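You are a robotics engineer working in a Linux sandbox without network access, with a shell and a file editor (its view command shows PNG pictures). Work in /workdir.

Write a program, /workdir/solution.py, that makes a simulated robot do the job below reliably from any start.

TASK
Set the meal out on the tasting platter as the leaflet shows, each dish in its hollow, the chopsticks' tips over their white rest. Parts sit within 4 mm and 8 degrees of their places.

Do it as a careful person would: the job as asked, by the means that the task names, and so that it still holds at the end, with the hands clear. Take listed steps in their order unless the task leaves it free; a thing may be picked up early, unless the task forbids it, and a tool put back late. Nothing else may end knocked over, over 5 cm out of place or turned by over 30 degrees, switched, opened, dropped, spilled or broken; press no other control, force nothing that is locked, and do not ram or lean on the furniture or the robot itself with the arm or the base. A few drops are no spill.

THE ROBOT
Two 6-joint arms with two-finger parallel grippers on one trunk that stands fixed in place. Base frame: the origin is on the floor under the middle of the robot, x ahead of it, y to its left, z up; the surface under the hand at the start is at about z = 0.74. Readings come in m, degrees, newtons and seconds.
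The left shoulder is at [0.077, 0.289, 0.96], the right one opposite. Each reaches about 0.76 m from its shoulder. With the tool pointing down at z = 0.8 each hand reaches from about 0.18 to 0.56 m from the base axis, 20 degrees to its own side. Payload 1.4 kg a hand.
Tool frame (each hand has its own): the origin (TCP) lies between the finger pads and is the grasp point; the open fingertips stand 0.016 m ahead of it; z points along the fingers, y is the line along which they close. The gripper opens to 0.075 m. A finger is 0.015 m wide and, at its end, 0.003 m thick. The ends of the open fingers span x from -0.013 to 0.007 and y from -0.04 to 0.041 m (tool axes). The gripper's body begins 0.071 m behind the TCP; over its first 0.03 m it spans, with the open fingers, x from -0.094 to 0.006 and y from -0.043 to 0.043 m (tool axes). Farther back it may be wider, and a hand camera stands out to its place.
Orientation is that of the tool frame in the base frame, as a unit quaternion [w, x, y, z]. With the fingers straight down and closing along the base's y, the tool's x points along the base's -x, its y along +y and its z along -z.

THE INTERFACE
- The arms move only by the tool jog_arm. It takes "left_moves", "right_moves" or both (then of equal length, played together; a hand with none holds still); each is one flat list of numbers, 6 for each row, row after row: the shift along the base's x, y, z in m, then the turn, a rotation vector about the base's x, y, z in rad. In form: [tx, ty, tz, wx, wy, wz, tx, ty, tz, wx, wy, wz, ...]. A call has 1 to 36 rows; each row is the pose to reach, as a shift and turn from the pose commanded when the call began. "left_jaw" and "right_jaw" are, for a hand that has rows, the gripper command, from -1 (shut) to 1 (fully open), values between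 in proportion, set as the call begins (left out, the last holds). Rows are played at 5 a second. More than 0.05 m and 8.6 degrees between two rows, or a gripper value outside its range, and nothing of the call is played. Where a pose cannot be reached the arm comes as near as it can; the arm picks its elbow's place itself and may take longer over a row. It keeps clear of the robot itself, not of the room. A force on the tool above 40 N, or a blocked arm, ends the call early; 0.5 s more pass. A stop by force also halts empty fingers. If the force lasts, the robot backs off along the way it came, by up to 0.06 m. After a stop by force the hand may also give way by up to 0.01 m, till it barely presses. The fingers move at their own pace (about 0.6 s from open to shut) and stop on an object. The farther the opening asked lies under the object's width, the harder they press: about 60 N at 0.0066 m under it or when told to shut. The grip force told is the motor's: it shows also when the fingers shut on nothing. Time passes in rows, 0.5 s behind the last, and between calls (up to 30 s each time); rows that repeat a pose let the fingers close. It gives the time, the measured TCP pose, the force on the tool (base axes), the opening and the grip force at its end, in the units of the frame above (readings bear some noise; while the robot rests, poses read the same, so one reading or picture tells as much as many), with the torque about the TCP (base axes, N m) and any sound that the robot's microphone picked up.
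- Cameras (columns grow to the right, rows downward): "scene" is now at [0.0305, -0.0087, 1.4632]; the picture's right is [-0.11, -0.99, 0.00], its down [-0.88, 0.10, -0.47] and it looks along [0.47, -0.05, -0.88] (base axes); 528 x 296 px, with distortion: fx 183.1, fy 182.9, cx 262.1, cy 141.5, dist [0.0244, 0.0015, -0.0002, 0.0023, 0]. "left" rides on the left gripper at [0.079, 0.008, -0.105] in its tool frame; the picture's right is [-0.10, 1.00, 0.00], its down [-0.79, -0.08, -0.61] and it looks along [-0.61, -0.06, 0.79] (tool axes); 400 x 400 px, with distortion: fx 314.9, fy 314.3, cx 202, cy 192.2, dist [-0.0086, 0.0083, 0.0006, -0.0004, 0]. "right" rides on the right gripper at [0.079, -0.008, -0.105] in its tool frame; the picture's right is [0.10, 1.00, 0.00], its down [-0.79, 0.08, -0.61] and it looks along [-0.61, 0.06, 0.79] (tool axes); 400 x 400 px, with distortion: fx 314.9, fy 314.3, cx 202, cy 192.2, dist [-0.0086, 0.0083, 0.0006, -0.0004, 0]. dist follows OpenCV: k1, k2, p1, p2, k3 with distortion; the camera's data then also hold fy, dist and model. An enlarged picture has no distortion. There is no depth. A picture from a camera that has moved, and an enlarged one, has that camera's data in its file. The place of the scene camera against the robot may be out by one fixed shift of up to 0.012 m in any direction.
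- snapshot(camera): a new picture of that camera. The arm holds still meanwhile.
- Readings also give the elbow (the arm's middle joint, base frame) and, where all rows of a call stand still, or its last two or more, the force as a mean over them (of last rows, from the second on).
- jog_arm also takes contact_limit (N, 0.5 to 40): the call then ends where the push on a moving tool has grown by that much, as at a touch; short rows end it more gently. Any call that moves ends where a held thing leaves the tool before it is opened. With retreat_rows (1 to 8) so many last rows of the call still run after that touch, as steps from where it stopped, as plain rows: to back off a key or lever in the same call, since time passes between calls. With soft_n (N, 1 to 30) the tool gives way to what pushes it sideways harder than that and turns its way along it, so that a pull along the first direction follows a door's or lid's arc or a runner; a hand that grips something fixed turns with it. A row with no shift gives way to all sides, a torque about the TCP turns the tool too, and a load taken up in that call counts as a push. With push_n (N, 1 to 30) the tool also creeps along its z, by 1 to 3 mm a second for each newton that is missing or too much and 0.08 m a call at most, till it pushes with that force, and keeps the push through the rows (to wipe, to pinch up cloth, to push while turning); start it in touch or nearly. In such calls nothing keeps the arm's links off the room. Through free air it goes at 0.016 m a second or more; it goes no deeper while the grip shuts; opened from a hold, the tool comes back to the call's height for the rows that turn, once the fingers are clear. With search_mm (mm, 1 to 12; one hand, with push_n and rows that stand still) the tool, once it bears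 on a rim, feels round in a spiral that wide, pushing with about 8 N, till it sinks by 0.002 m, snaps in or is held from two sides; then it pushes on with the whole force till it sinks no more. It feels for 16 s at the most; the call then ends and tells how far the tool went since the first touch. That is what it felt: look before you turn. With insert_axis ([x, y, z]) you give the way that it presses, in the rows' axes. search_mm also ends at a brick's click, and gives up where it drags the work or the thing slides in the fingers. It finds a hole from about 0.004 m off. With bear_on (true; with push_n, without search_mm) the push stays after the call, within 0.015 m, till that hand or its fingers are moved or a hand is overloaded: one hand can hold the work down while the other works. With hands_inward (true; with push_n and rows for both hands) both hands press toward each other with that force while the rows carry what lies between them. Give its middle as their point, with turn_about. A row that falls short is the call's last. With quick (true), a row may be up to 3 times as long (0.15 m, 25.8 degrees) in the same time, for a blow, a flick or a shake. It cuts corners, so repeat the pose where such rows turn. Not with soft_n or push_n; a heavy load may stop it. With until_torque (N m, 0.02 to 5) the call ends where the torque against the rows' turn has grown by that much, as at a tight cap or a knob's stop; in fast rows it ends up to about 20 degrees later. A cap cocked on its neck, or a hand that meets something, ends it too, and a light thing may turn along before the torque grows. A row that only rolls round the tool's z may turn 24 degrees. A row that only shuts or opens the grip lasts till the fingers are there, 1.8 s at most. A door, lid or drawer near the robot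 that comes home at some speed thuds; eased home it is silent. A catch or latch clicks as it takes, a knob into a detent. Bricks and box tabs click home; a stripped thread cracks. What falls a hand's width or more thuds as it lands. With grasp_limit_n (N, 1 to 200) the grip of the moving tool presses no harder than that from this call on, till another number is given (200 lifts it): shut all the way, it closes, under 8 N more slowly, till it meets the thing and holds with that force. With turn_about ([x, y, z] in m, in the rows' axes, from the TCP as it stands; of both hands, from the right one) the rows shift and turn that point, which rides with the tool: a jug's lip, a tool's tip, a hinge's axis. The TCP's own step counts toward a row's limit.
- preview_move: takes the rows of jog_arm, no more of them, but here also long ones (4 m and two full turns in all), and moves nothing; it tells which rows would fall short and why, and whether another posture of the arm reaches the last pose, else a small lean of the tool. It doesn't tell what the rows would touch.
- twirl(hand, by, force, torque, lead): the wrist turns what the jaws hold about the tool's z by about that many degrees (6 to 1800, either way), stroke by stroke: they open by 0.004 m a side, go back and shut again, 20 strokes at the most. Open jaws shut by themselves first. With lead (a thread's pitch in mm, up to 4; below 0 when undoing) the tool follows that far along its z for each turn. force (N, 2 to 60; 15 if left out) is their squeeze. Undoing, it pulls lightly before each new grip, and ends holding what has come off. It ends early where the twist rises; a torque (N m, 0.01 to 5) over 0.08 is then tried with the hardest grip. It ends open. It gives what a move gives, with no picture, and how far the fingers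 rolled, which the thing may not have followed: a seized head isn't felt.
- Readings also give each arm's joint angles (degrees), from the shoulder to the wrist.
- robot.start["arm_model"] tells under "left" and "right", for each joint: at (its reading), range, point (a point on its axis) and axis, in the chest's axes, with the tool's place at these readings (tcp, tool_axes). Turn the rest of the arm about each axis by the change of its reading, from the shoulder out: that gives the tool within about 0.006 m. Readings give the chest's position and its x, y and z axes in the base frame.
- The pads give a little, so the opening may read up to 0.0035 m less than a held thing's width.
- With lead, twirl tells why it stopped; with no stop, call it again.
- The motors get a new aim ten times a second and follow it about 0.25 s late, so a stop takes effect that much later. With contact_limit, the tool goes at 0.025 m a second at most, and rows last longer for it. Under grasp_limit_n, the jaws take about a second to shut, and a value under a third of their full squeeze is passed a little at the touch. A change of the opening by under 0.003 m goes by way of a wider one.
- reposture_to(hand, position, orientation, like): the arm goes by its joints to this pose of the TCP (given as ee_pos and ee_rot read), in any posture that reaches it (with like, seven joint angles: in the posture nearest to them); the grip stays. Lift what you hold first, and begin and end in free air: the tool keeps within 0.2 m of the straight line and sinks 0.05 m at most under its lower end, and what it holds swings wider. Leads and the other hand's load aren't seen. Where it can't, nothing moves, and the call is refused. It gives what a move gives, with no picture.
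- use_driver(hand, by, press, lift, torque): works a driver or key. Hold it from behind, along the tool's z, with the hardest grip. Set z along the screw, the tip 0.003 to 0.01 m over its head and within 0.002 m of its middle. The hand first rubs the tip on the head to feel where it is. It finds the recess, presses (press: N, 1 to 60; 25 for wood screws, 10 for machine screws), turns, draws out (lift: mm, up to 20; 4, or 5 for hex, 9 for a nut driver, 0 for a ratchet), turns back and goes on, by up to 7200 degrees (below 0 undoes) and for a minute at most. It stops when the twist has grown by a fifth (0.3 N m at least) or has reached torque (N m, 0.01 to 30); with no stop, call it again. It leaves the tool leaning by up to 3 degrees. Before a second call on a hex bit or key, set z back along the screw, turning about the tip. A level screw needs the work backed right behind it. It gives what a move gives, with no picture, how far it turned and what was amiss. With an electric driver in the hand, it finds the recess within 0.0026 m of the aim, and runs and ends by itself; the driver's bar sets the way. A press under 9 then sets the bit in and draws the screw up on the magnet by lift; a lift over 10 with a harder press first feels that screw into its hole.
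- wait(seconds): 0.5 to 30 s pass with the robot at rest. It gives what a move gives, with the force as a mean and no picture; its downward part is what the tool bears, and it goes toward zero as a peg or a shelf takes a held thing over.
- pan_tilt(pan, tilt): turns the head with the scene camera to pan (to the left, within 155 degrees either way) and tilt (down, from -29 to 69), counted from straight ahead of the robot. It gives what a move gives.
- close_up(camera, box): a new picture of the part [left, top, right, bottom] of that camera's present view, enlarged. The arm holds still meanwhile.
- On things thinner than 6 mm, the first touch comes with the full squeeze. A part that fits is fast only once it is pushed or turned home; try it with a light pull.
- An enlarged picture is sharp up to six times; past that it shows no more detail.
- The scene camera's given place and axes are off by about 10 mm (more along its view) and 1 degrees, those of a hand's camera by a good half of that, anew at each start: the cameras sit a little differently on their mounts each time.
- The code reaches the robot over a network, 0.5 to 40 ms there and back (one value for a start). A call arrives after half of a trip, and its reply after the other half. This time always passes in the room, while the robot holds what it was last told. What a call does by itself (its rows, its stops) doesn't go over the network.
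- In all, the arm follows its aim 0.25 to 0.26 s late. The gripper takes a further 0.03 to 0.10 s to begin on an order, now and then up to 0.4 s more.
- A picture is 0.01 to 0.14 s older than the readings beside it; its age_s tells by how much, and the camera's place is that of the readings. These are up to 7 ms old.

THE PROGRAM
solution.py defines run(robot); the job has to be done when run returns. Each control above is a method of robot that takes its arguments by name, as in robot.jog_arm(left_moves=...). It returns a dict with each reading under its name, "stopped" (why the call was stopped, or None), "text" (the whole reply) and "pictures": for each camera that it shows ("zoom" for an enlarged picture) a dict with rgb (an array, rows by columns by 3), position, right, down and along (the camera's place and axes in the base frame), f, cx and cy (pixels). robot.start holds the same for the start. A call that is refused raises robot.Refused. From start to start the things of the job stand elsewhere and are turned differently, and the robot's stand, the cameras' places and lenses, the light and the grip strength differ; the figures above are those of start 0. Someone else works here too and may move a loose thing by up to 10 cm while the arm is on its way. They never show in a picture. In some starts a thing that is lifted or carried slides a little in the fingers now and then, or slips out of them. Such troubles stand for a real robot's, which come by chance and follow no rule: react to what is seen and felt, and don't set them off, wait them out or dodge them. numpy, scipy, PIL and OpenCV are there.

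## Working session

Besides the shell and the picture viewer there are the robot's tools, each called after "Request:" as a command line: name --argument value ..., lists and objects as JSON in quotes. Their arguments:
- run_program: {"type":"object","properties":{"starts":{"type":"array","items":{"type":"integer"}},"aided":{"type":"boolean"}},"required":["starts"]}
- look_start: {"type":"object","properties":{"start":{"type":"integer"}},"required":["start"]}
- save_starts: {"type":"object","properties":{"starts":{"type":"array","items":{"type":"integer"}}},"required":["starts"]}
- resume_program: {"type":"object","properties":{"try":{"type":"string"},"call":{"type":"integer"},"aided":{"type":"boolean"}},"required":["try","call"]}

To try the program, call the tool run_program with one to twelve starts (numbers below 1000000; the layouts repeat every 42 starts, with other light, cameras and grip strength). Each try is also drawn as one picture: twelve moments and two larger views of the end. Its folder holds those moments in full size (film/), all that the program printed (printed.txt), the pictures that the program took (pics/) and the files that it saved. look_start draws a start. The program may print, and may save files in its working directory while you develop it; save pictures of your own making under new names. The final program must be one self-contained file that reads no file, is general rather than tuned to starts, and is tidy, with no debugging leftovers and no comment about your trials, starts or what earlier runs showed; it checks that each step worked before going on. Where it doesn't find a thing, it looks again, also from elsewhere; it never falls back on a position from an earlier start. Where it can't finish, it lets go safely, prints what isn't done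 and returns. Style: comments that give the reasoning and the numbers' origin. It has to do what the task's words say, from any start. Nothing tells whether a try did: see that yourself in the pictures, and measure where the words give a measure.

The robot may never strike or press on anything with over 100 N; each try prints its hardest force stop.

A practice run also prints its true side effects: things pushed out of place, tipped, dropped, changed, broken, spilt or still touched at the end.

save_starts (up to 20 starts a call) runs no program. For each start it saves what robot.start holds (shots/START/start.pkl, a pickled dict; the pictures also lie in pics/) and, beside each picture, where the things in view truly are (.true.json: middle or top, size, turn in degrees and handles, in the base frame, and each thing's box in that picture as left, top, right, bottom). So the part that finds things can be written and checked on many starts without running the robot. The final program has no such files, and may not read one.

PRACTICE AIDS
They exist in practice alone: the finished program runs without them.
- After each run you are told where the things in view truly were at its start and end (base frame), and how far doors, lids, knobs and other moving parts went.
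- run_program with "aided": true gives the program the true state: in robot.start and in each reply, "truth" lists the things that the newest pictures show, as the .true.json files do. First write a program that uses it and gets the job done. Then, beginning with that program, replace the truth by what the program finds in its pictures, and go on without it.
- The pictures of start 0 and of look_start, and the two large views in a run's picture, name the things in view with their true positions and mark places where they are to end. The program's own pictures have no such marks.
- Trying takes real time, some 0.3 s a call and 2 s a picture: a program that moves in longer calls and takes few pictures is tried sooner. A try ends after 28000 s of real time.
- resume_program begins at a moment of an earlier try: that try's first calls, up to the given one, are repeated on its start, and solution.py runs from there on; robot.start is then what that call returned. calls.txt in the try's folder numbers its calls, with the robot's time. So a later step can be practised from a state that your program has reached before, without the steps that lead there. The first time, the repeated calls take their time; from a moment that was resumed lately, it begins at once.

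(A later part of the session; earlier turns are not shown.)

```bash
cd /workdir && cat src/00* src/10* src/20* src/30* 2>/dev/null
```

```text
import cv2
import numpy as np
from scipy.spatial.transform import Rotation

MM = 1e-3
DEG = np.pi / 180
TABLE = 0.74                              # height of the table top
SIDE = {"left": 1.0, "right": -1.0}


class Trouble(Exception):
    """A step did not work out; the caller looks again and tries anew."""


# ---------------------------------------------------------------- poses
# A pose is a 4 x 4 matrix. Leading axes of an array hold many poses at once.

def shift(x=0.0, y=0.0, z=0.0):
    x, y, z = np.broadcast_arrays(x, y, z)
    T = np.tile(np.eye(4), x.shape + (1, 1))
    T[..., 0, 3], T[..., 1, 3], T[..., 2, 3] = x, y, z
    return T


def turn(axis, angle):
    i, j = {"x": (1, 2), "y": (2, 0), "z": (0, 1)}[axis]
    T = np.tile(np.eye(4), np.shape(angle) + (1, 1))
    T[..., i, i] = T[..., j, j] = np.cos(angle)
    T[..., j, i] = np.sin(angle)
    T[..., i, j] = -np.sin(angle)
    return T


def twist(v):
    """The pose with the shift v[:3] and the rotation vector v[3:]."""
    v = np.asarray(v, float)
    T = shift(v[..., 0], v[..., 1], v[..., 2])
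    T[..., :3, :3] = Rotation.from_rotvec(v[..., 3:]).as_matrix()
    return T


def untwist(T):
    return np.concatenate([T[..., :3, 3], Rotation.from_matrix(T[..., :3, :3]).as_rotvec()], -1)


def inv(T):
    return np.linalg.inv(T)


def apply(T, points):
    return points @ np.swapaxes(T[..., :3, :3], -1, -2) + T[..., None, :3, 3]


def unit(v):
    return v / (np.linalg.norm(v, axis=-1, keepdims=True) + 1e-12)


def wrap(angle, period=2 * np.pi):
    return (angle + period / 2) % period - period / 2


def yaw_of(T):
    return np.arctan2(T[..., 1, 0], T[..., 0, 0])


def tilt_of(T):
    return np.arccos(np.clip(T[..., 2, 2], -1, 1))


def upright(x, y, z, yaw=0.0):
    return shift(x, y, z) @ turn("z", yaw)


def raised(pose, height):
    return shift(z=height) @ pose


def pointing(yaw, pitch=0.0, lean=0.0):
    """Tool axes: fingers down, camera looking along yaw. Pitch tips the fingers ahead about the
    closing line, lean tips the closing line itself."""
    return turn("z", yaw) @ turn("x", lean) @ turn("y", np.pi - pitch)


def spread(*sigmas):
    return np.diag(np.square(sigmas))


# ---------------------------------------------------------------- the arms' geometry
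# Link lengths as robot.start["arm_model"] gives them. The six angles are: swing about the
# vertical, shoulder, elbow, wrist pitch, wrist yaw and roll.

UPPER_ARM, FOREARM, WRIST, HAND, TCP_OFFSET = 0.264, 0.2523, 0.074, 0.1665, 0.044
ELBOW_CRANK = 13.76 * DEG                 # the elbow's reading with the arm straight


def shoulder(side):
    return np.array([0.06, 0.3 * SIDE[side], 0.96])


def forward(side, q):
    q = np.moveaxis(q, -1, 0)
    return (shift(*shoulder(side)) @ turn("z", q[0]) @ shift(x=0.02)
            @ turn("y", q[1]) @ shift(z=UPPER_ARM)
            @ turn("y", q[2] - ELBOW_CRANK) @ shift(z=FOREARM)
            @ turn("y", q[3] + ELBOW_CRANK) @ shift(z=WRIST)
            @ turn("x", q[4]) @ turn("z", q[5]) @ shift(TCP_OFFSET, 0, HAND))


def inverse(side, T):
    """Joint angles for a tool pose; out of reach, the elbow comes out straight."""
    w = T[..., :3, 3] - HAND * T[..., :3, 2] - TCP_OFFSET * T[..., :3, 0] - shoulder(side)
    swing = np.arctan2(w[..., 1], w[..., 0])
    M = turn("z", -swing) @ T
    slope = np.arctan2(M[..., 0, 2], M[..., 2, 2]) % (2 * np.pi)
    M = turn("y", -slope) @ M
    wag = np.arctan2(-M[..., 1, 2], M[..., 2, 2])
    roll = yaw_of(turn("x", -wag) @ M)
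    out = np.hypot(w[..., 0], w[..., 1]) - 0.02 - WRIST * np.sin(slope)
    up = w[..., 2] - WRIST * np.cos(slope)
    bend = np.arccos(np.clip((out ** 2 + up ** 2 - UPPER_ARM ** 2 - FOREARM ** 2)
                             / (2 * UPPER_ARM * FOREARM), -1, 1))
    lift = np.arctan2(out, up) - np.arctan2(FOREARM * np.sin(bend), UPPER_ARM + FOREARM * np.cos(bend))
    elbow = bend + ELBOW_CRANK
    return np.stack([swing, lift, elbow, slope - lift - elbow, wag, roll], -1)


# The joints' ranges, less about a degree and a half for the command's lead. The elbow keeps 12
# degrees from straight, where friction alone would read as a large force on the tool.
JOINT_LOW = np.array([-120, -60, 26, -86, -86, -116]) * DEG
JOINT_HIGH = np.array([120, 116, 165, 86, 86, 116]) * DEG


def joint_margin(q):
    return np.minimum(q - JOINT_LOW, JOINT_HIGH - q).min(-1)


def camera_mount(side):
    """The hand camera's axes (right, down, along) and place in the tool frame, as the task says."""
    s = SIDE[side]
    T = shift(0.079, 0.008 * s, -0.105)
    axes = [[-0.0975 * s, 0.9952, 0.0], [-0.7877, -0.0766 * s, -0.6113], [-0.6083, -0.0602 * s, 0.7914]]
    T[:3, :3] = Rotation.from_matrix(np.transpose(axes)).as_matrix()
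    return T


def arc(side, start, end, inward=0.0, n=30):
    """Tool poses on a way round the shoulder. Distance, bearing, height, yaw, lean and pitch all
    change evenly, so the way stays in reach and what the hand holds stays level."""
    ends = []
    for T in (start, end):
        x, y, z = T[:3, 3] - shoulder(side)
        bearing = np.arctan2(y, x)
        yaw, lean, pitch = Rotation.from_matrix((T @ turn("y", np.pi))[:3, :3]).as_euler("ZXY")
        ends.append((bearing, np.hypot(x, y), z, wrap(yaw - bearing), -pitch, lean))
    bearing, distance, z, yaw, pitch, lean = np.linspace(*ends, n).T
    distance -= inward * np.sin(np.linspace(0, np.pi, n))
    return shift(*shoulder(side)) @ turn("z", bearing) @ shift(distance, 0, z) @ pointing(yaw, pitch, lean)


def bearing_of(side, point):
    return np.arctan2(*(point[..., :2] - shoulder(side)[:2]).T[::-1])


def viewing(side, point, distance, axes):
    """The tool pose with these axes from which the hand camera looks at a point."""
    return shift(*point) @ axes @ shift(*-(camera_mount(side) @ (0, 0, distance, 1))[:3])


# ---------------------------------------------------------------- pictures

class Picture:
    """A picture with the true pose of its camera (as far as known) and with its colour cast removed."""

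    def __init__(self, data, pose, gains):
        self.pose = pose
        self.focal = np.array([data["f"], data.get("fy", data["f"])])
        self.centre = np.array([data["cx"], data["cy"]])
        self.distortion = np.array(data.get("dist", np.zeros(5)), float)
        self.raw = data["rgb"].astype(np.float32)
        self.size = np.array(self.raw.shape[1::-1])
        self.hidden = np.zeros(self.raw.shape[:2], np.uint8)
        self.balance(gains)

    def balance(self, gains):
        """Channels: log brightness, warmth (red over blue) and greenness. The last two are the
        same in light and shade; the 20 added to the sum keeps them calm in the dark."""
        r, g, b = np.moveaxis(cv2.GaussianBlur(np.float32(self.raw * gains), (0, 0), 0.8), -1, 0)
        total = r + g + b + 20
        self.colour = np.dstack([np.log(total), (r - b) / total, (2 * g - r - b) / total])

    @property
    def eye(self):
        return self.pose[:3, 3]

    def depth(self, points):
        return (points - self.eye) @ self.pose[:3, 2]

    def project(self, points):
        d = (points - self.eye) @ self.pose[:3, :3]
        x, y = np.moveaxis(d[..., :2] / np.maximum(d[..., 2:], 0.005), -1, 0)
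        k1, k2, p1, p2, k3 = self.distortion
        r = np.minimum(x * x + y * y, 3.0)
        radial = 1 + r * (k1 + r * (k2 + r * k3))
        bent = np.stack([x * radial + 2 * p1 * x * y + p2 * (r + 2 * x * x),
                         y * radial + p1 * (r + 2 * y * y) + 2 * p2 * x * y], -1)
        return bent * self.focal + self.centre

    def on_plane(self, pixels, z):
        """Where the rays through these pixels meet the level plane at height z."""
        xy = ((np.asarray(pixels, float) - self.centre) / self.focal).reshape(-1, 1, 2)
        xy = cv2.undistortPoints(xy, np.eye(3), self.distortion)[:, 0]
        rays = np.c_[xy, np.ones(len(xy))] @ self.pose[:3, :3].T
        return self.eye + rays * ((z - self.eye[2]) / np.minimum(rays[:, 2:], -1e-3))

    def inside(self, pixels, border=0):
        return ((pixels >= border) & (pixels <= self.size - 1 - border)).all(-1)

    def outline(self, points):
        """Mask of the convex body with these corners."""
        mask = np.zeros_like(self.hidden)
        points = points[self.depth(points) > 0.01]
        if len(points) > 2:
            corners = np.clip(self.project(points), -4000, 4000)
            cv2.fillConvexPoly(mask, cv2.convexHull(np.round(corners).astype(np.int32)), 1)
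        return mask

    def hide(self, points, border=3):
        """Mark what lies behind a convex body as not to be measured."""
        self.hidden |= cv2.dilate(self.outline(points), np.ones((2 * border + 1,) * 2, np.uint8))


def sample(image, pixels, mode=cv2.INTER_LINEAR):
    pixels = pixels.astype(np.float32)
    return cv2.remap(image, pixels[..., 0], pixels[..., 1], mode, borderMode=cv2.BORDER_REPLICATE)


# ---------------------------------------------------------------- fitting a shape's edges
# A shape tells, for a given eye, points on its visible edges, each with the edge's direction, the
# way out of the shape and a kind. It also scores colour profiles that cross those edges.

STEP = 0.5                                # pixels between the samples of a profile
FLANK = 6                                 # samples that a score needs on each side


class Edges:
    """The edges of a shape at a pose as one picture shows them, and their scores across."""

    def __init__(self, shape, pose, picture, reach):
        self.picture = picture
        local, along, outward, kind = shape.edges(apply(inv(pose), picture.eye[None])[0])
        points = apply(pose, local)
        pixels = picture.project(points)
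        keep = picture.inside(pixels, 3) & (picture.depth(points) > 0.03)
        keep[keep] = picture.hidden[tuple(np.round(pixels[keep, ::-1]).astype(int).T)] == 0
        self.local, self.pixels, self.kind = local[keep], pixels[keep], kind[keep]
        along = picture.project(apply(pose, self.local + MM * along[keep])) - self.pixels
        outward = picture.project(apply(pose, self.local + MM * outward[keep])) - self.pixels
        normals = unit(along[:, ::-1] * [1, -1])
        self.normals = normals * np.where((normals * outward).sum(1) < 0, -1, 1)[:, None]
        n = int(np.ceil(reach / STEP))
        self.offsets = np.arange(-n, n + 1) * STEP
        self.scores = np.zeros((len(self.local), 2 * n + 1))
        if keep.any():
            across = np.arange(-n - FLANK, n + FLANK + 1) * STEP
            line = self.pixels[:, None] + self.normals[:, None] * across[:, None]
            # Averaging along the edge calms grain and speckles.
            aside = self.normals[:, None, ::-1] * [1, -1]
            profiles = np.mean([sample(picture.colour, line + k * aside) for k in (-1.2, 0, 1.2)], 0)
            blocked = (sample(picture.hidden, line, cv2.INTER_NEAREST) > 0) | ~picture.inside(line)
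            self.scores = shape.score(profiles, self.kind) * ~blocked[:, FLANK:-FLANK]
        self.jacobian = np.stack(
            [((picture.project(apply(pose @ twist(1e-5 * e), self.local)) - self.pixels) * self.normals).sum(1)
             for e in np.eye(6)], 1) / 1e-5

    def peaks(self, expected, width):
        """For each point the offset of the best edge near the expected one, and its score."""
        near = np.exp(-0.5 * ((self.offsets - expected[:, None]) / width) ** 2)
        s = self.scores
        is_peak = np.zeros(s.shape, bool)
        is_peak[:, 1:-1] = (s[:, 1:-1] >= s[:, :-2]) & (s[:, 1:-1] > s[:, 2:])
        rated = np.where(is_peak, np.sqrt(np.clip(s, 0, 9)) * near, 0)
        rows = np.arange(len(s))
        j = np.clip(rated.argmax(1), 1, s.shape[1] - 2)
        a, b, c = s[rows, j - 1], s[rows, j], s[rows, j + 1]
        fine = np.clip(0.5 * (a - c) / np.minimum(a - 2 * b + c, -1e-9), -0.5, 0.5)
        return self.offsets[j] + fine * STEP, np.where(is_peak[rows, j], b, 0)


def beside(profiles, k):
    """The profiles' values k samples outward of each place that is scored."""
    return profiles[:, FLANK + k:profiles.shape[1] - FLANK + k]


class Fit:
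    """A shape's pose from the pictures' edges and a prior. The covariances are those of a twist in
    the shape's own frame."""

    PIXEL_NOISE = 1.2                     # well over the scatter, since neighbours err together

    def __init__(self, shape, pictures, pose, covariance, start=None, reaches=(6, 4, 3, 3)):
        prior, self.pose = np.linalg.inv(covariance), pose if start is None else start
        for reach in reaches:
            self.edges = [Edges(shape, self.pose, picture, reach) for picture in pictures]
            J = np.concatenate([e.jacobian for e in self.edges])
            drift = untwist(inv(pose) @ self.pose)
            step = np.zeros(6)
            for width in (reach, reach / 2, reach / 3):
                found, score = np.concatenate([e.peaks(e.jacobian @ step, width) for e in self.edges], 1)
                for _ in range(3):
                    miss = found - J @ step
                    weight = np.clip(score - 0.5, 0, 1) / (1 + (1.5 * miss / width) ** 2) ** 2
                    self.information = (J.T * weight) @ J / self.PIXEL_NOISE ** 2
                    pull = (J.T * weight) @ found / self.PIXEL_NOISE ** 2
                    step = np.linalg.solve(self.information + prior, pull - prior @ drift)
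            self.pose = self.pose @ twist(step)
        self.covariance = np.linalg.inv(self.information + prior)
        self.kind = np.concatenate([e.kind for e in self.edges])
        self.hits = (np.abs(found - J @ step) < 1.2) & (score > 1)
        self.share = self.hits.mean() if len(self.hits) else 0.0


def search(shape, picture, pose, covariance, tries=3000, seed=0):
    """The pose within the prior's spread whose edges collect the highest score: random trial
    poses, drawn ever closer round the best ones while the scores are blurred less and less."""
    rng = np.random.default_rng(seed)
    root = np.linalg.cholesky(covariance)
    edges = Edges(shape, pose, picture, 1)
    if len(edges.local) < 8:
        return pose
    sway = np.percentile(np.linalg.norm(edges.jacobian @ root, axis=1), 80)
    edges = Edges(shape, pose, picture, float(np.clip(3.5 * sway, 4, 60)))
    J, rows = edges.jacobian @ root, np.arange(len(edges.local))
    best, scale = np.zeros((1, 6)), 1.3
    while True:
        blur = max(0.2 * sway * scale, 1.0)
        evidence = cv2.dilate(np.float32(np.clip(edges.scores, 0, 2)), np.ones((1, 2 * int(blur) + 1)))
        evidence = cv2.GaussianBlur(evidence, (2 * int(3 * blur / STEP) + 1, 1), blur / STEP)
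        trial = np.r_[best, best[rng.integers(len(best), size=tries)] + scale * rng.normal(size=(tries, 6))]
        columns = np.clip(np.round((trial @ J.T - edges.offsets[0]) / STEP), 0, evidence.shape[1] - 1)
        merit = evidence[rows, columns.astype(int)].mean(1) - 0.006 * (trial ** 2).sum(1)
        best = trial[np.argsort(-merit)[:30]]
        if sway * scale < 1.5:
            return pose @ twist(root @ best[0])
        scale *= 0.5


# ---------------------------------------------------------------- the platter
# Its frame lies on the table under its middle, x to the right and y to the back as the leaflet's
# view from above has it. The measures were taken from close-ups.

PLATTER_HALF = np.array([0.185, 0.125])
PLATTER_TOP, HOLLOW_FLOOR = 0.022, 0.019
BACK_ROW, SUSHI_ROW, REST_ROW = 0.066, -0.0217, -0.0855
SUSHI_X = (np.arange(6) - 2.5) * 0.0538
# Hollows: middle, then the radius or the half sides.
HOLLOWS = {"lasagne": (-0.1244, BACK_ROW, 0.029, 0.029), "pot": (-0.0477, BACK_ROW, 0.0222),
           "roll": (0.0361, BACK_ROW, 0.0455, 0.0207), "cookie": (0.1327, BACK_ROW, 0.030),
           "rest": (-0.0398, REST_ROW, 0.0089, 0.0267),
           **{f"sushi{i}": (x, SUSHI_ROW, 0.0202) for i, x in enumerate(SUSHI_X)}}
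WOODEN_REST_X, WOODEN_REST_TOP = 0.070, 0.041
WOOD = np.array([1.28, 1.04, 0.68])       # its colour where the table is plain grey: warmth 0.19


def box_corners(half_x, half_y, low, high):
    return np.array([(x, y, z) for x in (-half_x, half_x) for y in (-half_y, half_y) for z in (low, high)])


def ring(n):
    a = np.arange(n) * 2 * np.pi / n
    return np.c_[np.cos(a), np.sin(a), np.zeros(n)]


def contour(halves, spacing):
    """Points round a circle (one measure) or a rectangle (two), with their outward normals."""
    if len(halves) == 1:
        normals = ring(int(2 * np.pi * halves[0] / spacing))
        return halves[0] * normals, normals
    points, normals = [], []
    for axis in (0, 1):
        n = max(int(2 * halves[1 - axis] / spacing), 3)
        run = np.outer(np.linspace(-1, 1, n) * (halves[1 - axis] - 2 * MM), np.eye(3)[1 - axis])
        for normal in (np.eye(3)[axis], -np.eye(3)[axis]):
            points.append(run + halves[axis] * normal)
            normals.append(np.tile(normal, (n, 1)))
    return np.concatenate(points), np.concatenate(normals)


class Platter:
    """Its outline, where wood ends, and the dark line round each hollow."""

    OUTLINE, HOLLOW = 0, 1

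    def __init__(self, hollows):
        parts = [contour(PLATTER_HALF, 6 * MM)] + [contour(h[2:], 4 * MM) for h in hollows]
        middles = [(0, 0, 0)] + [(*h[:2], 0) for h in hollows]
        self.points = np.concatenate([p + middle for (p, _), middle in zip(parts, middles)])
        self.normals = np.concatenate([n for _, n in parts])
        self.kind = (np.arange(len(self.points)) >= len(parts[0][0])).astype(int)

    def edges(self, eye):
        # Where the eye sees a wall, the line is at the wall's foot; else it is at the rim.
        toward = ((eye - self.points) * self.normals).sum(1) > 0
        hollow = self.kind == self.HOLLOW
        points = self.points + self.normals * (0.3 * MM * (hollow & toward))[:, None]
        points[:, 2] = np.where(toward == hollow, PLATTER_TOP - 0.5 * MM, hollow * (HOLLOW_FLOOR + 0.5 * MM))
        return points, np.cross([0, 0, 1], self.normals), self.normals, self.kind

    def score(self, profiles, kind):
        light, warmth = profiles[..., 0], profiles[..., 1]
        wood_within, wood_beyond = beside(warmth, -5) > 0.11, beside(warmth, 5) > 0.11
        valley = (beside(light, -3) + beside(light, 3) - 2 * beside(light, 0)) / 0.03
        ending = (beside(warmth, -2) - beside(warmth, 2)) / 0.045
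        return wood_within * np.where(kind[:, None] == self.HOLLOW, valley * wood_beyond, ending)


PLATTER, PLATTER_OUTLINE = Platter(HOLLOWS.values()), Platter([])
WOODEN_REST = box_corners(0.008, 0.026, PLATTER_TOP, WOODEN_REST_TOP) + (WOODEN_REST_X, REST_ROW, 0)
```

```bash
cd /workdir && cat src/40* src/50*
```

```text
# ---------------------------------------------------------------- calibration

class Calibration:
    """One Kalman filter over all that the readings get wrong, fed by every view of the platter.

    It holds the platter's place, the scene camera's error and, for each arm: the error of
    its base, the joints' zero errors, their sag under the arm's weight, their play, a small rest
    that wanders with the posture, and the error of the camera's mount."""

    WANDER = np.array([0.06, 0.08, 0.1, 0.12, 0.1, 0.1]) * DEG
    # What one view cannot be trusted beyond, however many edges it has.
    VIEW_FLOOR = spread(0.25 * MM, 0.25 * MM, 0.5 * MM, 0.1 * DEG, 0.1 * DEG, 0.06 * DEG)

    def __init__(self):
        blocks = {"platter": (np.zeros(3), [0.05, 0.05, 10 * DEG]),
                  "scene": (np.zeros(6), [0.014] * 3 + [1.2 * DEG] * 3)}
        for side in SIDE:
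            blocks[side, "base"] = ([3 * MM, 0, -6 * MM, 0, -1.1 * DEG, 0], [9 * MM, 3 * MM, 3 * MM] + [0.4 * DEG] * 3)
            blocks[side, "zero"] = (np.array([0, 0.6, -0.7, 0, 0, 0]) * DEG,
                                    np.array([0.3, 0.7, 0.7, 2.5, 1.2, 2.5]) * DEG)
            blocks[side, "sag"] = (np.array([0.3, 0.55, 0.75, 0.85]) * DEG, np.array([0.12, 0.3, 0.2, 0.2]) * DEG)
            blocks[side, "play"] = (np.array([0.19, 0.06, 0.04, 0.05, 0.11, 0.06]) * DEG, np.full(6, 0.04 * DEG))
            blocks[side, "wander"] = (np.zeros(6), self.WANDER)
            blocks[side, "mount"] = (np.zeros(6), [0.006] * 3 + [0.5 * DEG] * 3)
        self.x = np.concatenate([mean for mean, _ in blocks.values()])
        self.P = spread(*np.concatenate([sigma for _, sigma in blocks.values()]))
        ends = np.cumsum([len(mean) for mean, _ in blocks.values()])
        self.at = {name: slice(end - len(blocks[name][0]), end) for name, end in zip(blocks, ends)}

    def part(self, name, x=None):
        return (self.x if x is None else x)[..., self.at[name]]

    def platter(self, x=None):
        px, py, yaw = np.moveaxis(self.part("platter", x), -1, 0)
        return upright(px, py, TABLE, yaw)

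    def joint_error(self, side, q, slack, x=None):
        slope = q[..., 1:4].sum(-1)
        # How far upper arm, forearm and hand stand out from the joints that carry them.
        upper, fore = np.sin(q[..., 1]), np.sin(q[..., 1] + q[..., 2] - ELBOW_CRANK)
        hand = np.sin(slope) * np.cos(q[..., 4])
        load = np.stack([upper + 0.6 * fore + 0.18 * hand, fore + 0.3 * hand, hand,
                         np.cos(slope) * np.sin(q[..., 4])], -1)
        error = (self.part((side, "zero"), x) + self.part((side, "wander"), x)
                 - self.part((side, "play"), x) * slack + 0 * q)
        error[..., 1:5] += self.part((side, "sag"), x) * load
        return error

    def base(self, side, x=None):
        return shift(*shoulder(side)) @ twist(self.part((side, "base"), x)) @ shift(*-shoulder(side))

    def tool(self, side, q, slack, x=None):
        return self.base(side, x) @ forward(side, q + self.joint_error(side, q, slack, x))

    def mount(self, side, x=None):
        return camera_mount(side) @ twist(self.part((side, "mount"), x))

    def joints(self, side, pose, slack=0.0):
        """The readings at which the tool truly has this pose."""
        true = inverse(side, inv(self.base(side)) @ pose)
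        return true - self.joint_error(side, true - self.joint_error(side, true, slack), slack)

    def jacobian(self, model, x):
        """How the twist of a pose (or a plain vector) that model(x) gives changes with the state."""
        now, near = model(x), model(x + 1e-6 * np.eye(len(x)))
        return (untwist(inv(now) @ near) if now.ndim == 2 else near - now).T / 1e-6

    def doubt(self, model):
        H = self.jacobian(model, self.x)
        return H @ self.P @ H.T + self.VIEW_FLOOR

    def learn_pose(self, model, pose, covariance):
        """Take in a pose that was fitted with doubt(model) as its prior."""
        x = self.x
        for _ in range(3):
            H = self.jacobian(model, x)
            S = H @ self.P @ H.T + self.VIEW_FLOOR
            gain = self.P @ H.T @ np.linalg.inv(S)
            x = self.x + gain @ (untwist(inv(model(x)) @ pose) + H @ (x - self.x))
        values, vectors = np.linalg.eigh(S - covariance)
        root = gain @ vectors * np.sqrt(np.maximum(values, 0))
        self.x, self.P = x, self.P - root @ root.T

    def learn_values(self, model, values, noise):
        """Take in measured values, unless they lie over five sigma from what is expected."""
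        x = self.x
        for _ in range(3):
            H = self.jacobian(model, x)
            weight = np.linalg.inv(H @ self.P @ H.T + noise ** 2 * np.eye(len(values)))
            surprise = values - model(x) + H @ (x - self.x)
            gain = self.P @ H.T @ weight
            x = self.x + gain @ surprise
        if surprise @ weight @ surprise > 25:
            return False
        self.x, self.P = x, self.P - gain @ H @ self.P
        self.P = (self.P + self.P.T) / 2
        return True

    def forget(self, name, keep, sigmas):
        at = self.at[name]
        self.P[at] *= keep
        self.P[:, at] *= keep
        self.P[at, at] += (1 - keep ** 2) * spread(*sigmas)

    def moved(self, side, travel):
        """After some 15 degrees of joint travel, the wandering part is a new one."""
        keep = np.exp(-travel / (15 * DEG))
        self.x[self.at[side, "wander"]] *= keep
        self.forget((side, "wander"), keep, self.WANDER)

    def loosen_platter(self, sigma):
        """The platter lies loose, so it may have slid since it was last seen."""
        at = self.at["platter"]
        self.P[at, at] += spread(sigma, sigma, sigma / 0.2)

    def put_platter(self, pose, sigma):
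        self.x[self.at["platter"]] = pose[0, 3], pose[1, 3], yaw_of(pose)
        self.forget("platter", 0.0, [sigma, sigma, sigma / 0.2])


# ---------------------------------------------------------------- moving an arm

FULL_OPENING = 0.075
FINGERTIP = 0.016                         # ahead of the TCP
# A finger in slices from its tip back: z, its x from and to, and its thickness (from the hand
# camera's pictures).
FINGER = np.array([(16, -6, 5.5, 2.5), (0, -21, 7, 5), (-12, -32, 7, 8), (-52, -64, 8, 25), (-70, -76, 8, 25)]) * MM


def finger_slices(sign, opening, slices):
    return np.array([(x, sign * (opening / 2 + y), z) for z, x0, x1, thick in slices
                     for x in (x0, x1) for y in (0, thick)])


class Arm:
    # Friction holds a joint until the command leads it by this much (from the readings' lag).
    BAND = np.array([0.26, 0.83, 0.5, 0.36, 0.3, 0.33]) * DEG
    PLAY_WIDTH = np.array([0.2, 0.1, 0.1, 0.1, 0.12, 0.1]) * DEG

    def __init__(self, robot, side, calibration):
        self.robot, self.side, self.cal = robot, side, calibration
        self.read(robot.start)
        self.aim = forward(side, self.q)  # the pose last commanded, from which rows count
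        self.band = self.BAND.copy()
        self.droop = np.zeros(6)          # the lead at the middle of the band
        self.slack = np.zeros(6)          # where each joint is within its play, -1 to 1

    def read(self, reply):
        w, x, y, z = reply[self.side + "_ee_rot"]
        pose = shift(*reply[self.side + "_ee_pos"])
        pose[:3, :3] = Rotation.from_quat([x, y, z, w]).as_matrix()
        self.q = inverse(self.side, pose)
        self.opening = reply[self.side + "_opening"]
        self.reply = reply

    @property
    def pose(self):
        return self.cal.tool(self.side, self.q, self.slack)

    def send(self, aims, **options):
        rows = np.c_[aims[:, :3, 3] - self.aim[:3, 3],
                     Rotation.from_matrix(aims[:, :3, :3] @ self.aim[:3, :3].T).as_rotvec()]
        reply = self.robot.jog_arm(**{self.side + "_moves": rows.ravel().tolist()}, **options)
        self.read(reply)
        self.aim = forward(self.side, self.q) if reply["stopped"] else aims[-1]
        return reply["stopped"]

    def follow(self, path, learn=True, **options):
        """Play a path of joint angles, one a row. Each joint is led by its friction band, so that
        all start together and end on the path; a joint with next to no way to go is left alone."""
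        trail = np.array([self.q, *path])
        steps = np.diff(trail, axis=0)
        busy = np.ptp(trail, axis=0) > 0.1 * DEG
        heading, headings = np.sign(steps.sum(0)) * busy, []
        for step in steps:
            heading = np.where(busy & (np.abs(step) > 0.02 * DEG), np.sign(step), heading)
            headings.append(heading)
        aims = forward(self.side, path + self.droop + self.band * headings)
        aims = np.concatenate([aims, aims[-1:]])
        stopped = None
        for part in np.array_split(aims, int(np.ceil(len(aims) / 36))):
            stopped = stopped or self.send(part, **options)
        miss = path[-1] - self.q
        for step in steps:
            self.slack = np.clip(self.slack + (step - miss / len(steps)) / self.PLAY_WIDTH, -1, 1)
        self.cal.moved(self.side, np.linalg.norm(self.q - trail[0]))
        if stopped:
            raise Trouble(f"the {self.side} arm was stopped: {stopped}")
        if learn:
            miss = np.clip(miss, -0.6 * DEG, 0.6 * DEG) * (np.abs(steps[-4:].sum(0)) > 0.3 * DEG)
            self.droop += 0.35 * miss
            self.band += 0.06 * miss * heading

    def run(self, way, speed, **options):
        """Go along a finely spaced way of joint angles at up to speed (m/s), easing in and out."""
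        poses = forward(self.side, way)
        steps = untwist(inv(poses[:-1]) @ poses[1:])
        # In rows: five a second, and turns of at most 6 degrees, which leaves room for the lead.
        length = np.maximum(np.linalg.norm(steps[:, :3], axis=1) * 5 / speed,
                            np.linalg.norm(steps[:, 3:], axis=1) / min(6 * DEG, 40 * DEG * speed))
        length = np.r_[0, np.cumsum(length + 1e-9)]
        n = int(np.ceil(length[-1])) + (2 if length[-1] > 1.5 else 0)
        pace = np.minimum(np.minimum(np.arange(1, n + 1), np.arange(n, 0, -1)), 2.5)
        marks = np.cumsum(pace) / pace.sum() * length[-1]
        self.follow(np.stack([np.interp(marks, length, joint) for joint in way.T], 1), **options)

    def joints(self, poses):
        return np.clip(self.cal.joints(self.side, poses, self.slack), JOINT_LOW - DEG, JOINT_HIGH + DEG)

    def trace(self, poses, speed, **options):
        """Take the tool through these true poses, of which the first is the present one."""
        way = self.joints(poses)
        slack = np.clip(self.slack + (way[-1] - way[-4]) * 3 / self.PLAY_WIDTH, -1, 1)
        play = self.cal.part((self.side, "play")) * (slack - self.slack)
        s = np.linspace(0, 1, len(way))[:, None]
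        self.run(way + (1 - s) * (self.q - way[0]) + s * play, speed, **options)

    def line(self, pose, speed=0.08, **options):
        start, s = self.pose, np.linspace(0, 1, 20)[:, None]
        self.trace(start @ twist(s * untwist(inv(start) @ pose)), speed, **options)

    def miss(self, pose):
        return self.pose[:3, 3] - pose[:3, 3]

    def swing(self, pose, speed=0.18, inward=0.0):
        self.trace(arc(self.side, self.pose, pose, inward), speed)

    def jaw(self, opening, rows=4, **options):
        """Work the fingers. The joints are eased to the middle of their bands, so none slips."""
        command = float(np.clip(2 * opening / FULL_OPENING - 1, -1, 1))
        aim = forward(self.side, self.q + self.droop)
        self.send(np.tile(aim, (rows, 1, 1)), **{self.side + "_jaw": command}, **options)

    def fingers(self):
        """The hand as its own camera sees it, as convex bodies in the tool frame."""
        bodies = [finger_slices(sign, self.opening, part) for sign in (-1, 1) for part in (FINGER[:3], FINGER[2:])]
        return bodies + [box_corners(0.05, 0.07, -0.075, -0.061) - (0.042, 0, 0)]
```

```bash
cd /workdir && cat src/60* src/65* src/70*
```

```text
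# ---------------------------------------------------------------- looking

HEAD_PAN, HEAD_TILT = 0.0, 55.0           # the whole table is in view
# The point of a fingertip that is outermost in the hand camera's picture, from the inner face.
TIP_APEX = np.array([5.4, 1.6, 16.0]) * MM
CELL = 4 * MM
PLAN = np.stack(np.broadcast_arrays(np.arange(0.16, 0.92, CELL)[:, None], np.arange(-0.72, 0.76, CELL), TABLE), -1)


def match(plan, yaws, template, reach):
    """For each yaw and each cell of a plan, how well a template, a function of x and y, fits there."""
    n = int(reach / CELL)
    cells = np.stack(np.meshgrid(*[np.arange(-n, n + 1) * CELL] * 2, indexing="ij"), -1)
    kernels = [np.float32(template(*np.moveaxis(cells @ T[:2, :2], -1, 0))) for T in turn("z", yaws)]
    return np.array([cv2.filter2D(np.float32(plan), -1, kernel / kernel[kernel > 0].sum(), borderType=cv2.BORDER_CONSTANT)
                     for kernel in kernels])


def best_match(plan, yaws, template, reach=0.25):
    matches = match(plan, yaws, template, reach)
    k, i, j = np.unravel_index(matches.argmax(), matches.shape)
    return upright(*PLAN[i, j], yaws[k])


def patch(half_x, half_y=None, band=0.02, against=1.0):
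    """The template of a rectangle or a disc that has none of its colour in a band round it."""
    def template(x, y):
        outside = np.maximum(np.abs(x) - half_x, np.abs(y) - half_y) if half_y else np.hypot(x, y) - half_x
        inside = np.clip(0.5 - outside / CELL, 0, 1)
        return inside - against * (outside > CELL) * (outside < CELL + band)
    return template


def covers(pose, halves, points):
    """Whether a rectangle at this pose lies under or over these points."""
    return (np.abs((points[..., :2] - pose[:2, 3]) @ turn("z", yaw_of(pose))[:2, :2]) < halves).all(-1)


class Eyes:
    """Takes pictures, gives them their true poses, and feeds the calibration."""

    def __init__(self, robot, calibration, arms):
        self.robot, self.cal, self.arms = robot, calibration, arms
        self.gains = {name: np.ones(3) for name in ("scene", *SIDE)}
        self.head = None                  # the scene camera's pose and lens as they are read

    def camera(self, name, x=None):
        if name == "scene":
            return self.head.pose @ twist(self.cal.part("scene", x))
        arm = self.arms[name]
        return self.cal.tool(name, arm.q, arm.slack, x) @ self.cal.mount(name, x)

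    def aim_head(self):
        self.robot.pan_tilt(pan=HEAD_PAN, tilt=HEAD_TILT)
        data = self.robot.snapshot(camera="scene")["pictures"]["scene"]
        pose = shift(*data["position"])
        pose[:3, :3] = Rotation.from_matrix(np.c_[data["right"], data["down"], data["along"]]).as_matrix()
        self.head = Picture(data, pose, np.ones(3))
        spots = np.array([(x, y, TABLE) for x in np.arange(0.3, 0.75, 0.02) for y in np.arange(-0.5, 0.5, 0.02)])
        self.white_balance("scene", self.head, spots, np.ones(3))

    def white_balance(self, name, picture, spots, colour):
        """Most of these spots have that colour."""
        pixels = picture.project(spots)
        pixels = pixels[picture.inside(pixels)]
        pixels = pixels[sample(picture.hidden, pixels[None], cv2.INTER_NEAREST)[0] == 0]
        seen = sample(picture.raw, pixels[None])[0]
        gains = colour / np.median(seen / (seen.mean(1, keepdims=True) + 1), 0)
        self.gains[name] = gains / gains.mean()
        picture.balance(self.gains[name])

    def balance_on_wood(self, picture):
        spots = np.array([(x, y, PLATTER_TOP) for x in np.arange(-0.15, 0.16, 0.01) for y in np.arange(-0.1, 0.11, 0.01)])
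        self.white_balance(picture.name, picture, apply(self.cal.platter(), spots), WOOD)

    def take(self, name, box=None):
        if box is None:
            data = self.robot.snapshot(camera=name)["pictures"][name]
        else:
            data = self.robot.close_up(camera=name, box=[int(v) for v in box])["pictures"]["zoom"]
        picture = Picture(data, self.camera(name), self.gains[name])
        picture.name = name
        if name != "scene":
            for body in self.arms[name].fingers():
                picture.hide(apply(self.arms[name].pose, body))
        return picture

    def zoom(self, points):
        """A close-up from the scene camera that holds all these points."""
        self.head.pose, read = self.camera("scene"), self.head.pose
        pixels = self.head.project(points)
        self.head.pose = read
        low, high = np.floor(pixels.min(0)), np.ceil(pixels.max(0))
        return self.take("scene", [*np.clip(low, 0, self.head.size - 12), *np.clip(high, 12, self.head.size)])

    def panorama(self):
        """The whole table, sharper than one picture shows it: six close-ups pieced together, each
        brought to the overview's exposure."""
        overview, focal = self.take("scene"), 620.0
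        corners = apply(inv(overview.pose), np.array([(x, y, TABLE) for x in (0.16, 0.95) for y in (-0.72, 0.72)]))
        corners = focal * corners[:, :2] / corners[:, 2:]
        low, high = corners.min(0), corners.max(0)
        rays = np.stack(np.broadcast_arrays(*np.meshgrid(*map(np.arange, low, high)), focal), -1) / focal
        points = apply(overview.pose, rays)
        coarse = sample(overview.raw, overview.project(points))
        rgb = coarse.copy()
        for xs in ((0.42, 0.8), (0.17, 0.47)):
            for ys in ((0.62, 0.1), (-0.1, -0.66), (0.27, -0.27)):
                part = self.zoom(np.array([(x, y, z) for x in xs for y in ys for z in (TABLE, TABLE + 0.04)]))
                pixels = part.project(points)
                inside = part.inside(pixels, 2)
                fine = sample(part.raw, pixels)[inside]
                rgb[inside] = fine * np.median(coarse[inside] / (fine + 1))
        picture = Picture({"rgb": rgb, "f": focal, "cx": -low[0], "cy": -low[1]}, overview.pose, self.gains["scene"])
        picture.name = "scene"
        return picture

    def fit_platter(self, picture, things=(), hunt=False):
        """Fit the platter where the things (their corners) don't hide it, and learn from that."""
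        def seen(x):
            return inv(self.camera(picture.name, x)) @ self.cal.platter(x)
        pose, hidden = picture.pose @ seen(self.cal.x), picture.hidden.copy()
        for corners in (apply(pose, WOODEN_REST), *things):
            picture.hide(corners)
        doubt, starts = self.cal.doubt(seen), [pose]
        if hunt:
            rough = Fit(PLATTER_OUTLINE, [picture], pose, doubt, reaches=(40, 20, 10, 5))
            starts += [search(PLATTER, picture, pose, doubt), rough.pose,
                       search(PLATTER, picture, rough.pose, 4 * rough.covariance)]
        fit = max((Fit(PLATTER, [picture], pose, doubt, start=start) for start in starts), key=lambda f: f.share)
        fit.good = (fit.hits[fit.kind == Platter.HOLLOW].sum() >= 12 and fit.share > 0.6
                    or fit.hits.sum() >= (100 if hunt else 25) and fit.share > 0.75)
        if fit.good:
            self.cal.learn_pose(seen, inv(picture.pose) @ fit.pose, fit.covariance)
        picture.pose, picture.hidden = self.camera(picture.name), hidden
        return fit

    def platter_close_up(self, pose):
        return self.zoom(apply(pose, box_corners(0.21, 0.15, 0, PLATTER_TOP + 0.02)))

    def find_platter(self):
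        """The largest patch of wood in the overview; its hollows tell which way round it lies."""
        overview = self.take("scene")
        warmth = sample(overview.colour, overview.project(PLAN + (0, 0, PLATTER_TOP)))[..., 1]
        pose = best_match(np.clip((warmth - 0.06) / 0.12, 0, 1), np.arange(-180, 0, 3) * DEG, patch(*PLATTER_HALF))
        picture = self.platter_close_up(pose)
        doubt = spread(15 * MM, 15 * MM, 15 * MM, 1.5 * DEG, 1.5 * DEG, 3 * DEG)
        pose = Fit(PLATTER_OUTLINE, [picture], pose, doubt, reaches=(25, 15, 8, 4)).pose
        fit = max((Fit(PLATTER, [picture], way, doubt) for way in (pose, pose @ turn("z", np.pi))),
                  key=lambda f: f.share)
        self.cal.put_platter(fit.pose, 0.03)
        return picture

    def fit_fingertips(self, picture):
        """Seen against the platter, the two black fingertips fix the camera's place on the hand."""
        side = picture.name
        tips = np.array([TIP_APEX * (1, sign, 1) + (0, sign * self.arms[side].opening / 2, 0) for sign in (-1, 1)])

        def rays(x):
            d = apply(inv(self.cal.mount(side, x)), tips)
            return (d[..., :2] / d[..., 2:]).reshape(*d.shape[:-2], 4)

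        red = cv2.GaussianBlur(picture.raw[..., 0], (0, 0), 0.6)
        found = []
        for u, v in np.round(rays(self.cal.x).reshape(2, 2) * picture.focal + picture.centre).astype(int):
            left, top = max(u - 50, 0), max(v - 50, 0)
            patch = red[top:v + 70, left:u + 50]
            dark = patch < np.percentile(patch, (5, 65)) @ (0.62, 0.38)
            # The opening rubs out the hollows' dark lines; the tip's last pixels are grown back.
            core = cv2.morphologyEx(np.uint8(dark), cv2.MORPH_OPEN, cv2.getStructuringElement(cv2.MORPH_ELLIPSE, (5, 5)))
            _, labels, stats, _ = cv2.connectedComponentsWithStats(core)
            if len(stats) < 2:
                return False
            finger = cv2.dilate(np.uint8(labels == 1 + stats[1:, cv2.CC_STAT_AREA].argmax()), np.ones((3, 3)))
            rows, columns = np.nonzero(finger & dark)
            end = rows <= rows.min() + 2
            if rows.min() == 0 or np.ptp(columns[end]) > 9 or np.ptp(columns[rows <= rows.min() + 10]) > 22:
                return False
            found.append((left + columns[end].mean(), top + rows.min() - 0.8))
        found = ((np.array(found) - picture.centre) / picture.focal).ravel()
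        return self.cal.learn_values(rays, found, 0.7 / picture.focal[0])
# ---------------------------------------------------------------- the things' outlines

class Solid:
    """A convex body: its outline as the eye sees it, and the rings round it where its colour changes."""

    CONTRAST = np.array([0.07, 0.022, 0.022])         # a step in each channel that stands out of the grain
    FEWEST = 1                                        # points on one side of the outline

    def __init__(self, *rings, seams=(), clear=False):
        self.corners, self.seams, self.clear = np.concatenate(rings), seams, clear

    def edges(self, eye):
        toward = unit(self.corners.mean(0) - eye)
        across = unit(np.cross(toward, (0.6, 0.8, 0.01)))
        rays = self.corners - eye
        flat = rays @ np.c_[across, np.cross(toward, across)] / (rays @ toward)[:, None] * (rays @ toward).mean()
        order = cv2.convexHull(np.float32(flat), returnPoints=False)[:, 0]
        starts, runs = self.corners[order], self.corners[np.roll(order, -1)] - self.corners[order]
        lengths = np.linalg.norm(flat[np.roll(order, -1)] - flat[order], axis=1)
        counts = np.maximum(np.round(lengths / (3 * MM)).astype(int), self.FEWEST * (lengths > 1.5 * MM))
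        side = np.repeat(np.arange(len(order)), counts)
        points = starts[side] + runs[side] * np.concatenate([(np.arange(n) + 0.5) / max(n, 1) for n in counts])[:, None]
        parts = [(points, unit(runs[side]), unit(np.cross(runs[side], toward)))]
        for seam in self.seams:
            along = unit(np.roll(seam, -1, 0) - np.roll(seam, 1, 0))
            outward = np.cross(along, (0, 0, 1))
            seen = self.clear | ((unit(eye - seam) * outward).sum(1) > 0.12)
            parts.append((seam[seen], along[seen], outward[seen]))
        points, along, outward = (np.concatenate(part) for part in zip(*parts))
        keep = self.solid(points)
        return points[keep], along[keep], outward[keep], (np.arange(len(points)) >= len(side))[keep].astype(int)

    def solid(self, points):
        return np.ones(len(points), bool)

    def score(self, profiles, kind):
        return np.linalg.norm((beside(profiles, -2) - beside(profiles, 2)) / self.CONTRAST, axis=-1)


class Grooved(Solid):
    """The white rest, whose top is cut by two grooves."""

    FEWEST = 3

    def solid(self, points):
        return (points[:, 2] < 0.021) | (np.abs(np.abs(points[:, 1]) - 0.012) > 0.0065)


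class Lacquered(Solid):
    """The red part of a chopstick. Nothing else near it is so far from green."""

    FEWEST = 5

    def score(self, profiles, kind):
        return (beside(profiles[..., 2], 2) - beside(profiles[..., 2], -2)) / 0.04


def circle(radius, z):
    return (radius * ring(36) + (0, 0, z)) * MM


def square(half, corner, z):
    directions = ring(72)[:, :2]
    points = half * directions / np.abs(directions).max(1, keepdims=True)
    core = np.clip(points, corner - half, half - corner)
    return np.c_[core + corner * unit(points - core), np.full(72, z)] * MM


def oval(x, half_y, half_z, z):
    return (ring(20)[:, ::-1] * (0, half_y, half_z) + (x, 0, z)) * MM


def post(x, half):
    return (box_corners(0, half, -half, half) + (x, 0, 3)) * MM


def drum(bottom, top):
    return Solid(circle(bottom, 0), circle(top, 24), seams=[circle(top, 24)])


# ---------------------------------------------------------------- the things
# A thing's frame lies in the middle of its underside. A chopstick's x runs from tip to butt.

class Kind:
    """Measures of a thing, and the ways to take it and to put it down."""

    def __init__(self, name, halves, height, shape, colours, turns, tip_height, closings=(0,), offsets=(0,),
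                 pitches=(), leans=(0,), skews=(0,), tips=(0,)):
        self.name, self.halves, self.height, self.shape, self.colours = name, halves, height, shape, colours
        self.middle = np.array([0, 0, height / 2, 1])
        self.round = len(halves) == 1
        self.half_x, self.half_y = halves[0], halves[-1]
        rim = contour(halves, 8 * MM)[0]
        self.hull = np.r_[rim, rim + (0, 0, height)]
        # Holds: the tool's pose on the thing, with the fingertips tip_height over its underside.
        forms = np.array([(closing, offset, pitch, lean) for closing in closings for offset in offsets
                          for pitch in (0, 10, 20, 28, 35, 40, 44, 48, 51, *pitches) for lean in leans], float)
        yaw, offset, pitch, lean = (forms * (DEG, MM, DEG, DEG)).T
        self.rise = height - tip_height + 6 * MM          # takes the fingertips clear of its top
        level = (tip_height + 8 * MM * np.cos(pitch) + 7.5 * MM * np.abs(np.sin(pitch))
                 + self.half_y * np.abs(np.sin(lean)))
        self.holds = shift(offset, 0, level) @ pointing(yaw, pitch, lean) @ shift(*-PAD_MIDDLE)
        self.hold_costs = (pitch / (42 * DEG)) ** 2 + (lean / (10 * DEG)) ** 2 + np.abs(offset - offset[0]) / 0.1
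        # Where reach is short, a thing is taken askew, and the pads set it straight; or it is put
        # down tipped about its length, and settles. A chopstick does not mind how it is rolled.
        self.turns = turn("z", np.arange(turns) * 2 * np.pi / turns)
        slim = height < 0.01
        self.pick_ways = self.ways(tips if slim else (0,), skews, 25)
        self.put_ways = self.ways(tips, (0,), 25 if slim else 6)

    def ways(self, tips, skews, scale):
        """Turns of the thing that a hold may be applied to, with their costs."""
        tip, skew = np.array([(tip, skew) for tip in tips for skew in skews], float).T
        middle = shift(z=self.height / 2 if self.height < 0.01 else 0)
        odd = middle @ turn("z", skew * DEG) @ turn("x", tip * DEG) @ inv(middle)
        costs = (tip / scale) ** 2 + 2 * (skew / 15) ** 2
        return (self.turns[:, None] @ odd).reshape(-1, 4, 4), np.tile(costs, len(self.turns))

    def width(self, hold):
        """The thing's extent between the pads."""
        return np.ptp(self.hull @ hold[..., :3, 1, None], axis=-2)[..., 0]


def either_way(*values):
    return (0, *values, *-np.array(values))


PAD_MIDDLE = np.array([-2, 0, 8]) * MM    # in the tool frame
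# The measures, outlines (in mm) and colours were taken from close-ups. A colour is given in the
# pictures' three channels, with the brightness counted from the table's.
SUSHI = {name: Kind(name + " sushi", (0.019,), 0.025, shape, colours, 24, 0.011) for name, shape, colours in [
    ("nori", drum(18.2, 18.1), {"top": (0.21, 0.12, 0.02), "side": (-1.1, 0.07, 0.07)}),
    ("cucumber", drum(18.2, 18.0), {"top": (0.25, 0.12, 0.03), "side": (-0.23, 0.1, 0.27)}),
    ("sesame", drum(18.7, 18.0), {"top": (0.58, 0.04, 0.03), "side": (0.19, 0.05, 0.02)})]}
LASAGNE = Kind("lasagne", (0.027, 0.027), 0.036,
               Solid(square(26.7, 4.5, 0.5), square(26.7, 4.5, 33.7), seams=[square(26.7, 4.5, 29.7)]),
               {"top": (0.76, -0.01, 0.01), "middle": (-0.18, 0.42, -0.44)}, 4, 0.014, skews=either_way(12))
POT = Kind("sauce pot", (0.0275,), 0.033,
           Solid(circle(20.3, 0), circle(27.0, 32), seams=[circle(23.6, 23.8)], clear=True),
           {"top": (0.49, 0.09, 0.01), "side": (0.06, 0.06, 0.0)}, 24, 0.014)
COOKIE = Kind("cookie", (0.0285,), 0.034,
              Solid(circle(27.9, 1.5), circle(27.3, 31.3), seams=[circle(27.3, 25)]),
              {"top": (-0.3, 0.11, -0.07)}, 24, 0.014)
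ROLL = Kind("summer roll", (0.046, 0.021), 0.036,
            Solid(*[oval(end * x, 20.3 * size, 17.2 * size, 16.5) for end in (-1, 1)
                    for x, size in ((45.3, 0.5), (41, 0.75), (26, 0.99), (8, 1))]),
            {"top": (0.74, 0.01, 0.01)}, 2, 0.010, offsets=either_way(16), pitches=(-15, -30),
            leans=either_way(6, 11), skews=either_way(15, 30), tips=either_way(4, 8))
REST = Kind("white rest", (0.008, 0.026), 0.022, Grooved(box_corners(0.008, 0.026, 0, 0.0215)),
            {"top": (0.78, -0.03, 0.0)}, 2, 0.009, closings=(90, 0), pitches=(-15, -30), tips=either_way(4))
STICK = Kind("chopstick", (0.105, 0.003), 0.006, Lacquered(post(-44, 2.3), post(105, 2.9)),
             {"top": (-0.2, 0.3, -0.28)}, 1, -0.004, closings=(0, 180), offsets=(15, -5, 35),
             pitches=(-15, -30, -40), tips=either_way(10, 20, 30, 37))
STICK_TIP = (0.45, 0.1, 0.04)             # the colour of its bare wood
STICK_SEAT = 0.037                        # a chopstick's underside over the table, on the rests
STICK_GAP = 0.024                         # between the rests' two grooves

# The leaflet's steps 2 to 8: for each the kinds and their places on the platter.
SUSHI_ORDER = ("nori", "cucumber", "sesame", "sesame", "nori", "cucumber")


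def in_hollow(kind, name):
    return kind, shift(*HOLLOWS[name][:2], HOLLOW_FLOOR)


STEPS = [[in_hollow(LASAGNE, "lasagne"), in_hollow(POT, "pot")],
         [in_hollow(COOKIE, "cookie"), in_hollow(ROLL, "roll")],
         *[[in_hollow(kind, f"sushi{i}") for i, there in enumerate(SUSHI_ORDER) if there == name]
           for name, kind in SUSHI.items()],
         [in_hollow(REST, "rest")],
         [(STICK, shift(0, REST_ROW + side * STICK_GAP / 2, STICK_SEAT)) for side in (1, -1)]]
PLACES = [part for step in STEPS for part in step]


class Thing:
    def __init__(self, kind, pose):
        self.kind, self.pose = kind, pose

    @property
    def middle(self):
        return (self.pose @ self.kind.middle)[:3]

    @property
    def hull(self):
        return apply(self.pose, self.kind.hull)

    @property
    def block(self):
        kind = self.kind
        return block(self.pose, kind.half_x, kind.half_y, self.hull[:, 2].max(), kind.half_x * kind.round)


def block(pose, half_x, half_y, top, corner=0.0):
    """An obstacle: an upright box with rounded corners that reaches from the table to top."""
    return np.array([pose[0, 3], pose[1, 3], yaw_of(pose), half_x, half_y, top, corner])


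def clearance(points, blocks):
    """For each set of points the least distance to the table and the blocks, below 0 inside."""
    least = points[..., 2].min(-1) - TABLE
    low, high = points.reshape(-1, 3).min(0) - 0.03, points.reshape(-1, 3).max(0) + 0.03
    for x, y, yaw, half_x, half_y, top, corner in blocks:
        reach = np.hypot(half_x, half_y)
        if top < low[2] or (low[:2] > (x + reach, y + reach)).any() or (high[:2] < (x - reach, y - reach)).any():
            continue
        d = np.abs((points[..., :2] - (x, y)) @ turn("z", yaw)[:2, :2]) - (half_x - corner, half_y - corner)
        aside = np.hypot(*np.moveaxis(np.maximum(d, 0), -1, 0)) + np.minimum(d.max(-1), 0) - corner
        above = points[..., 2] - top
        distance = np.where((aside > 0) & (above > 0), np.hypot(aside, above), np.maximum(aside, above))
        least = np.minimum(least, distance.min(-1))
    return least
```

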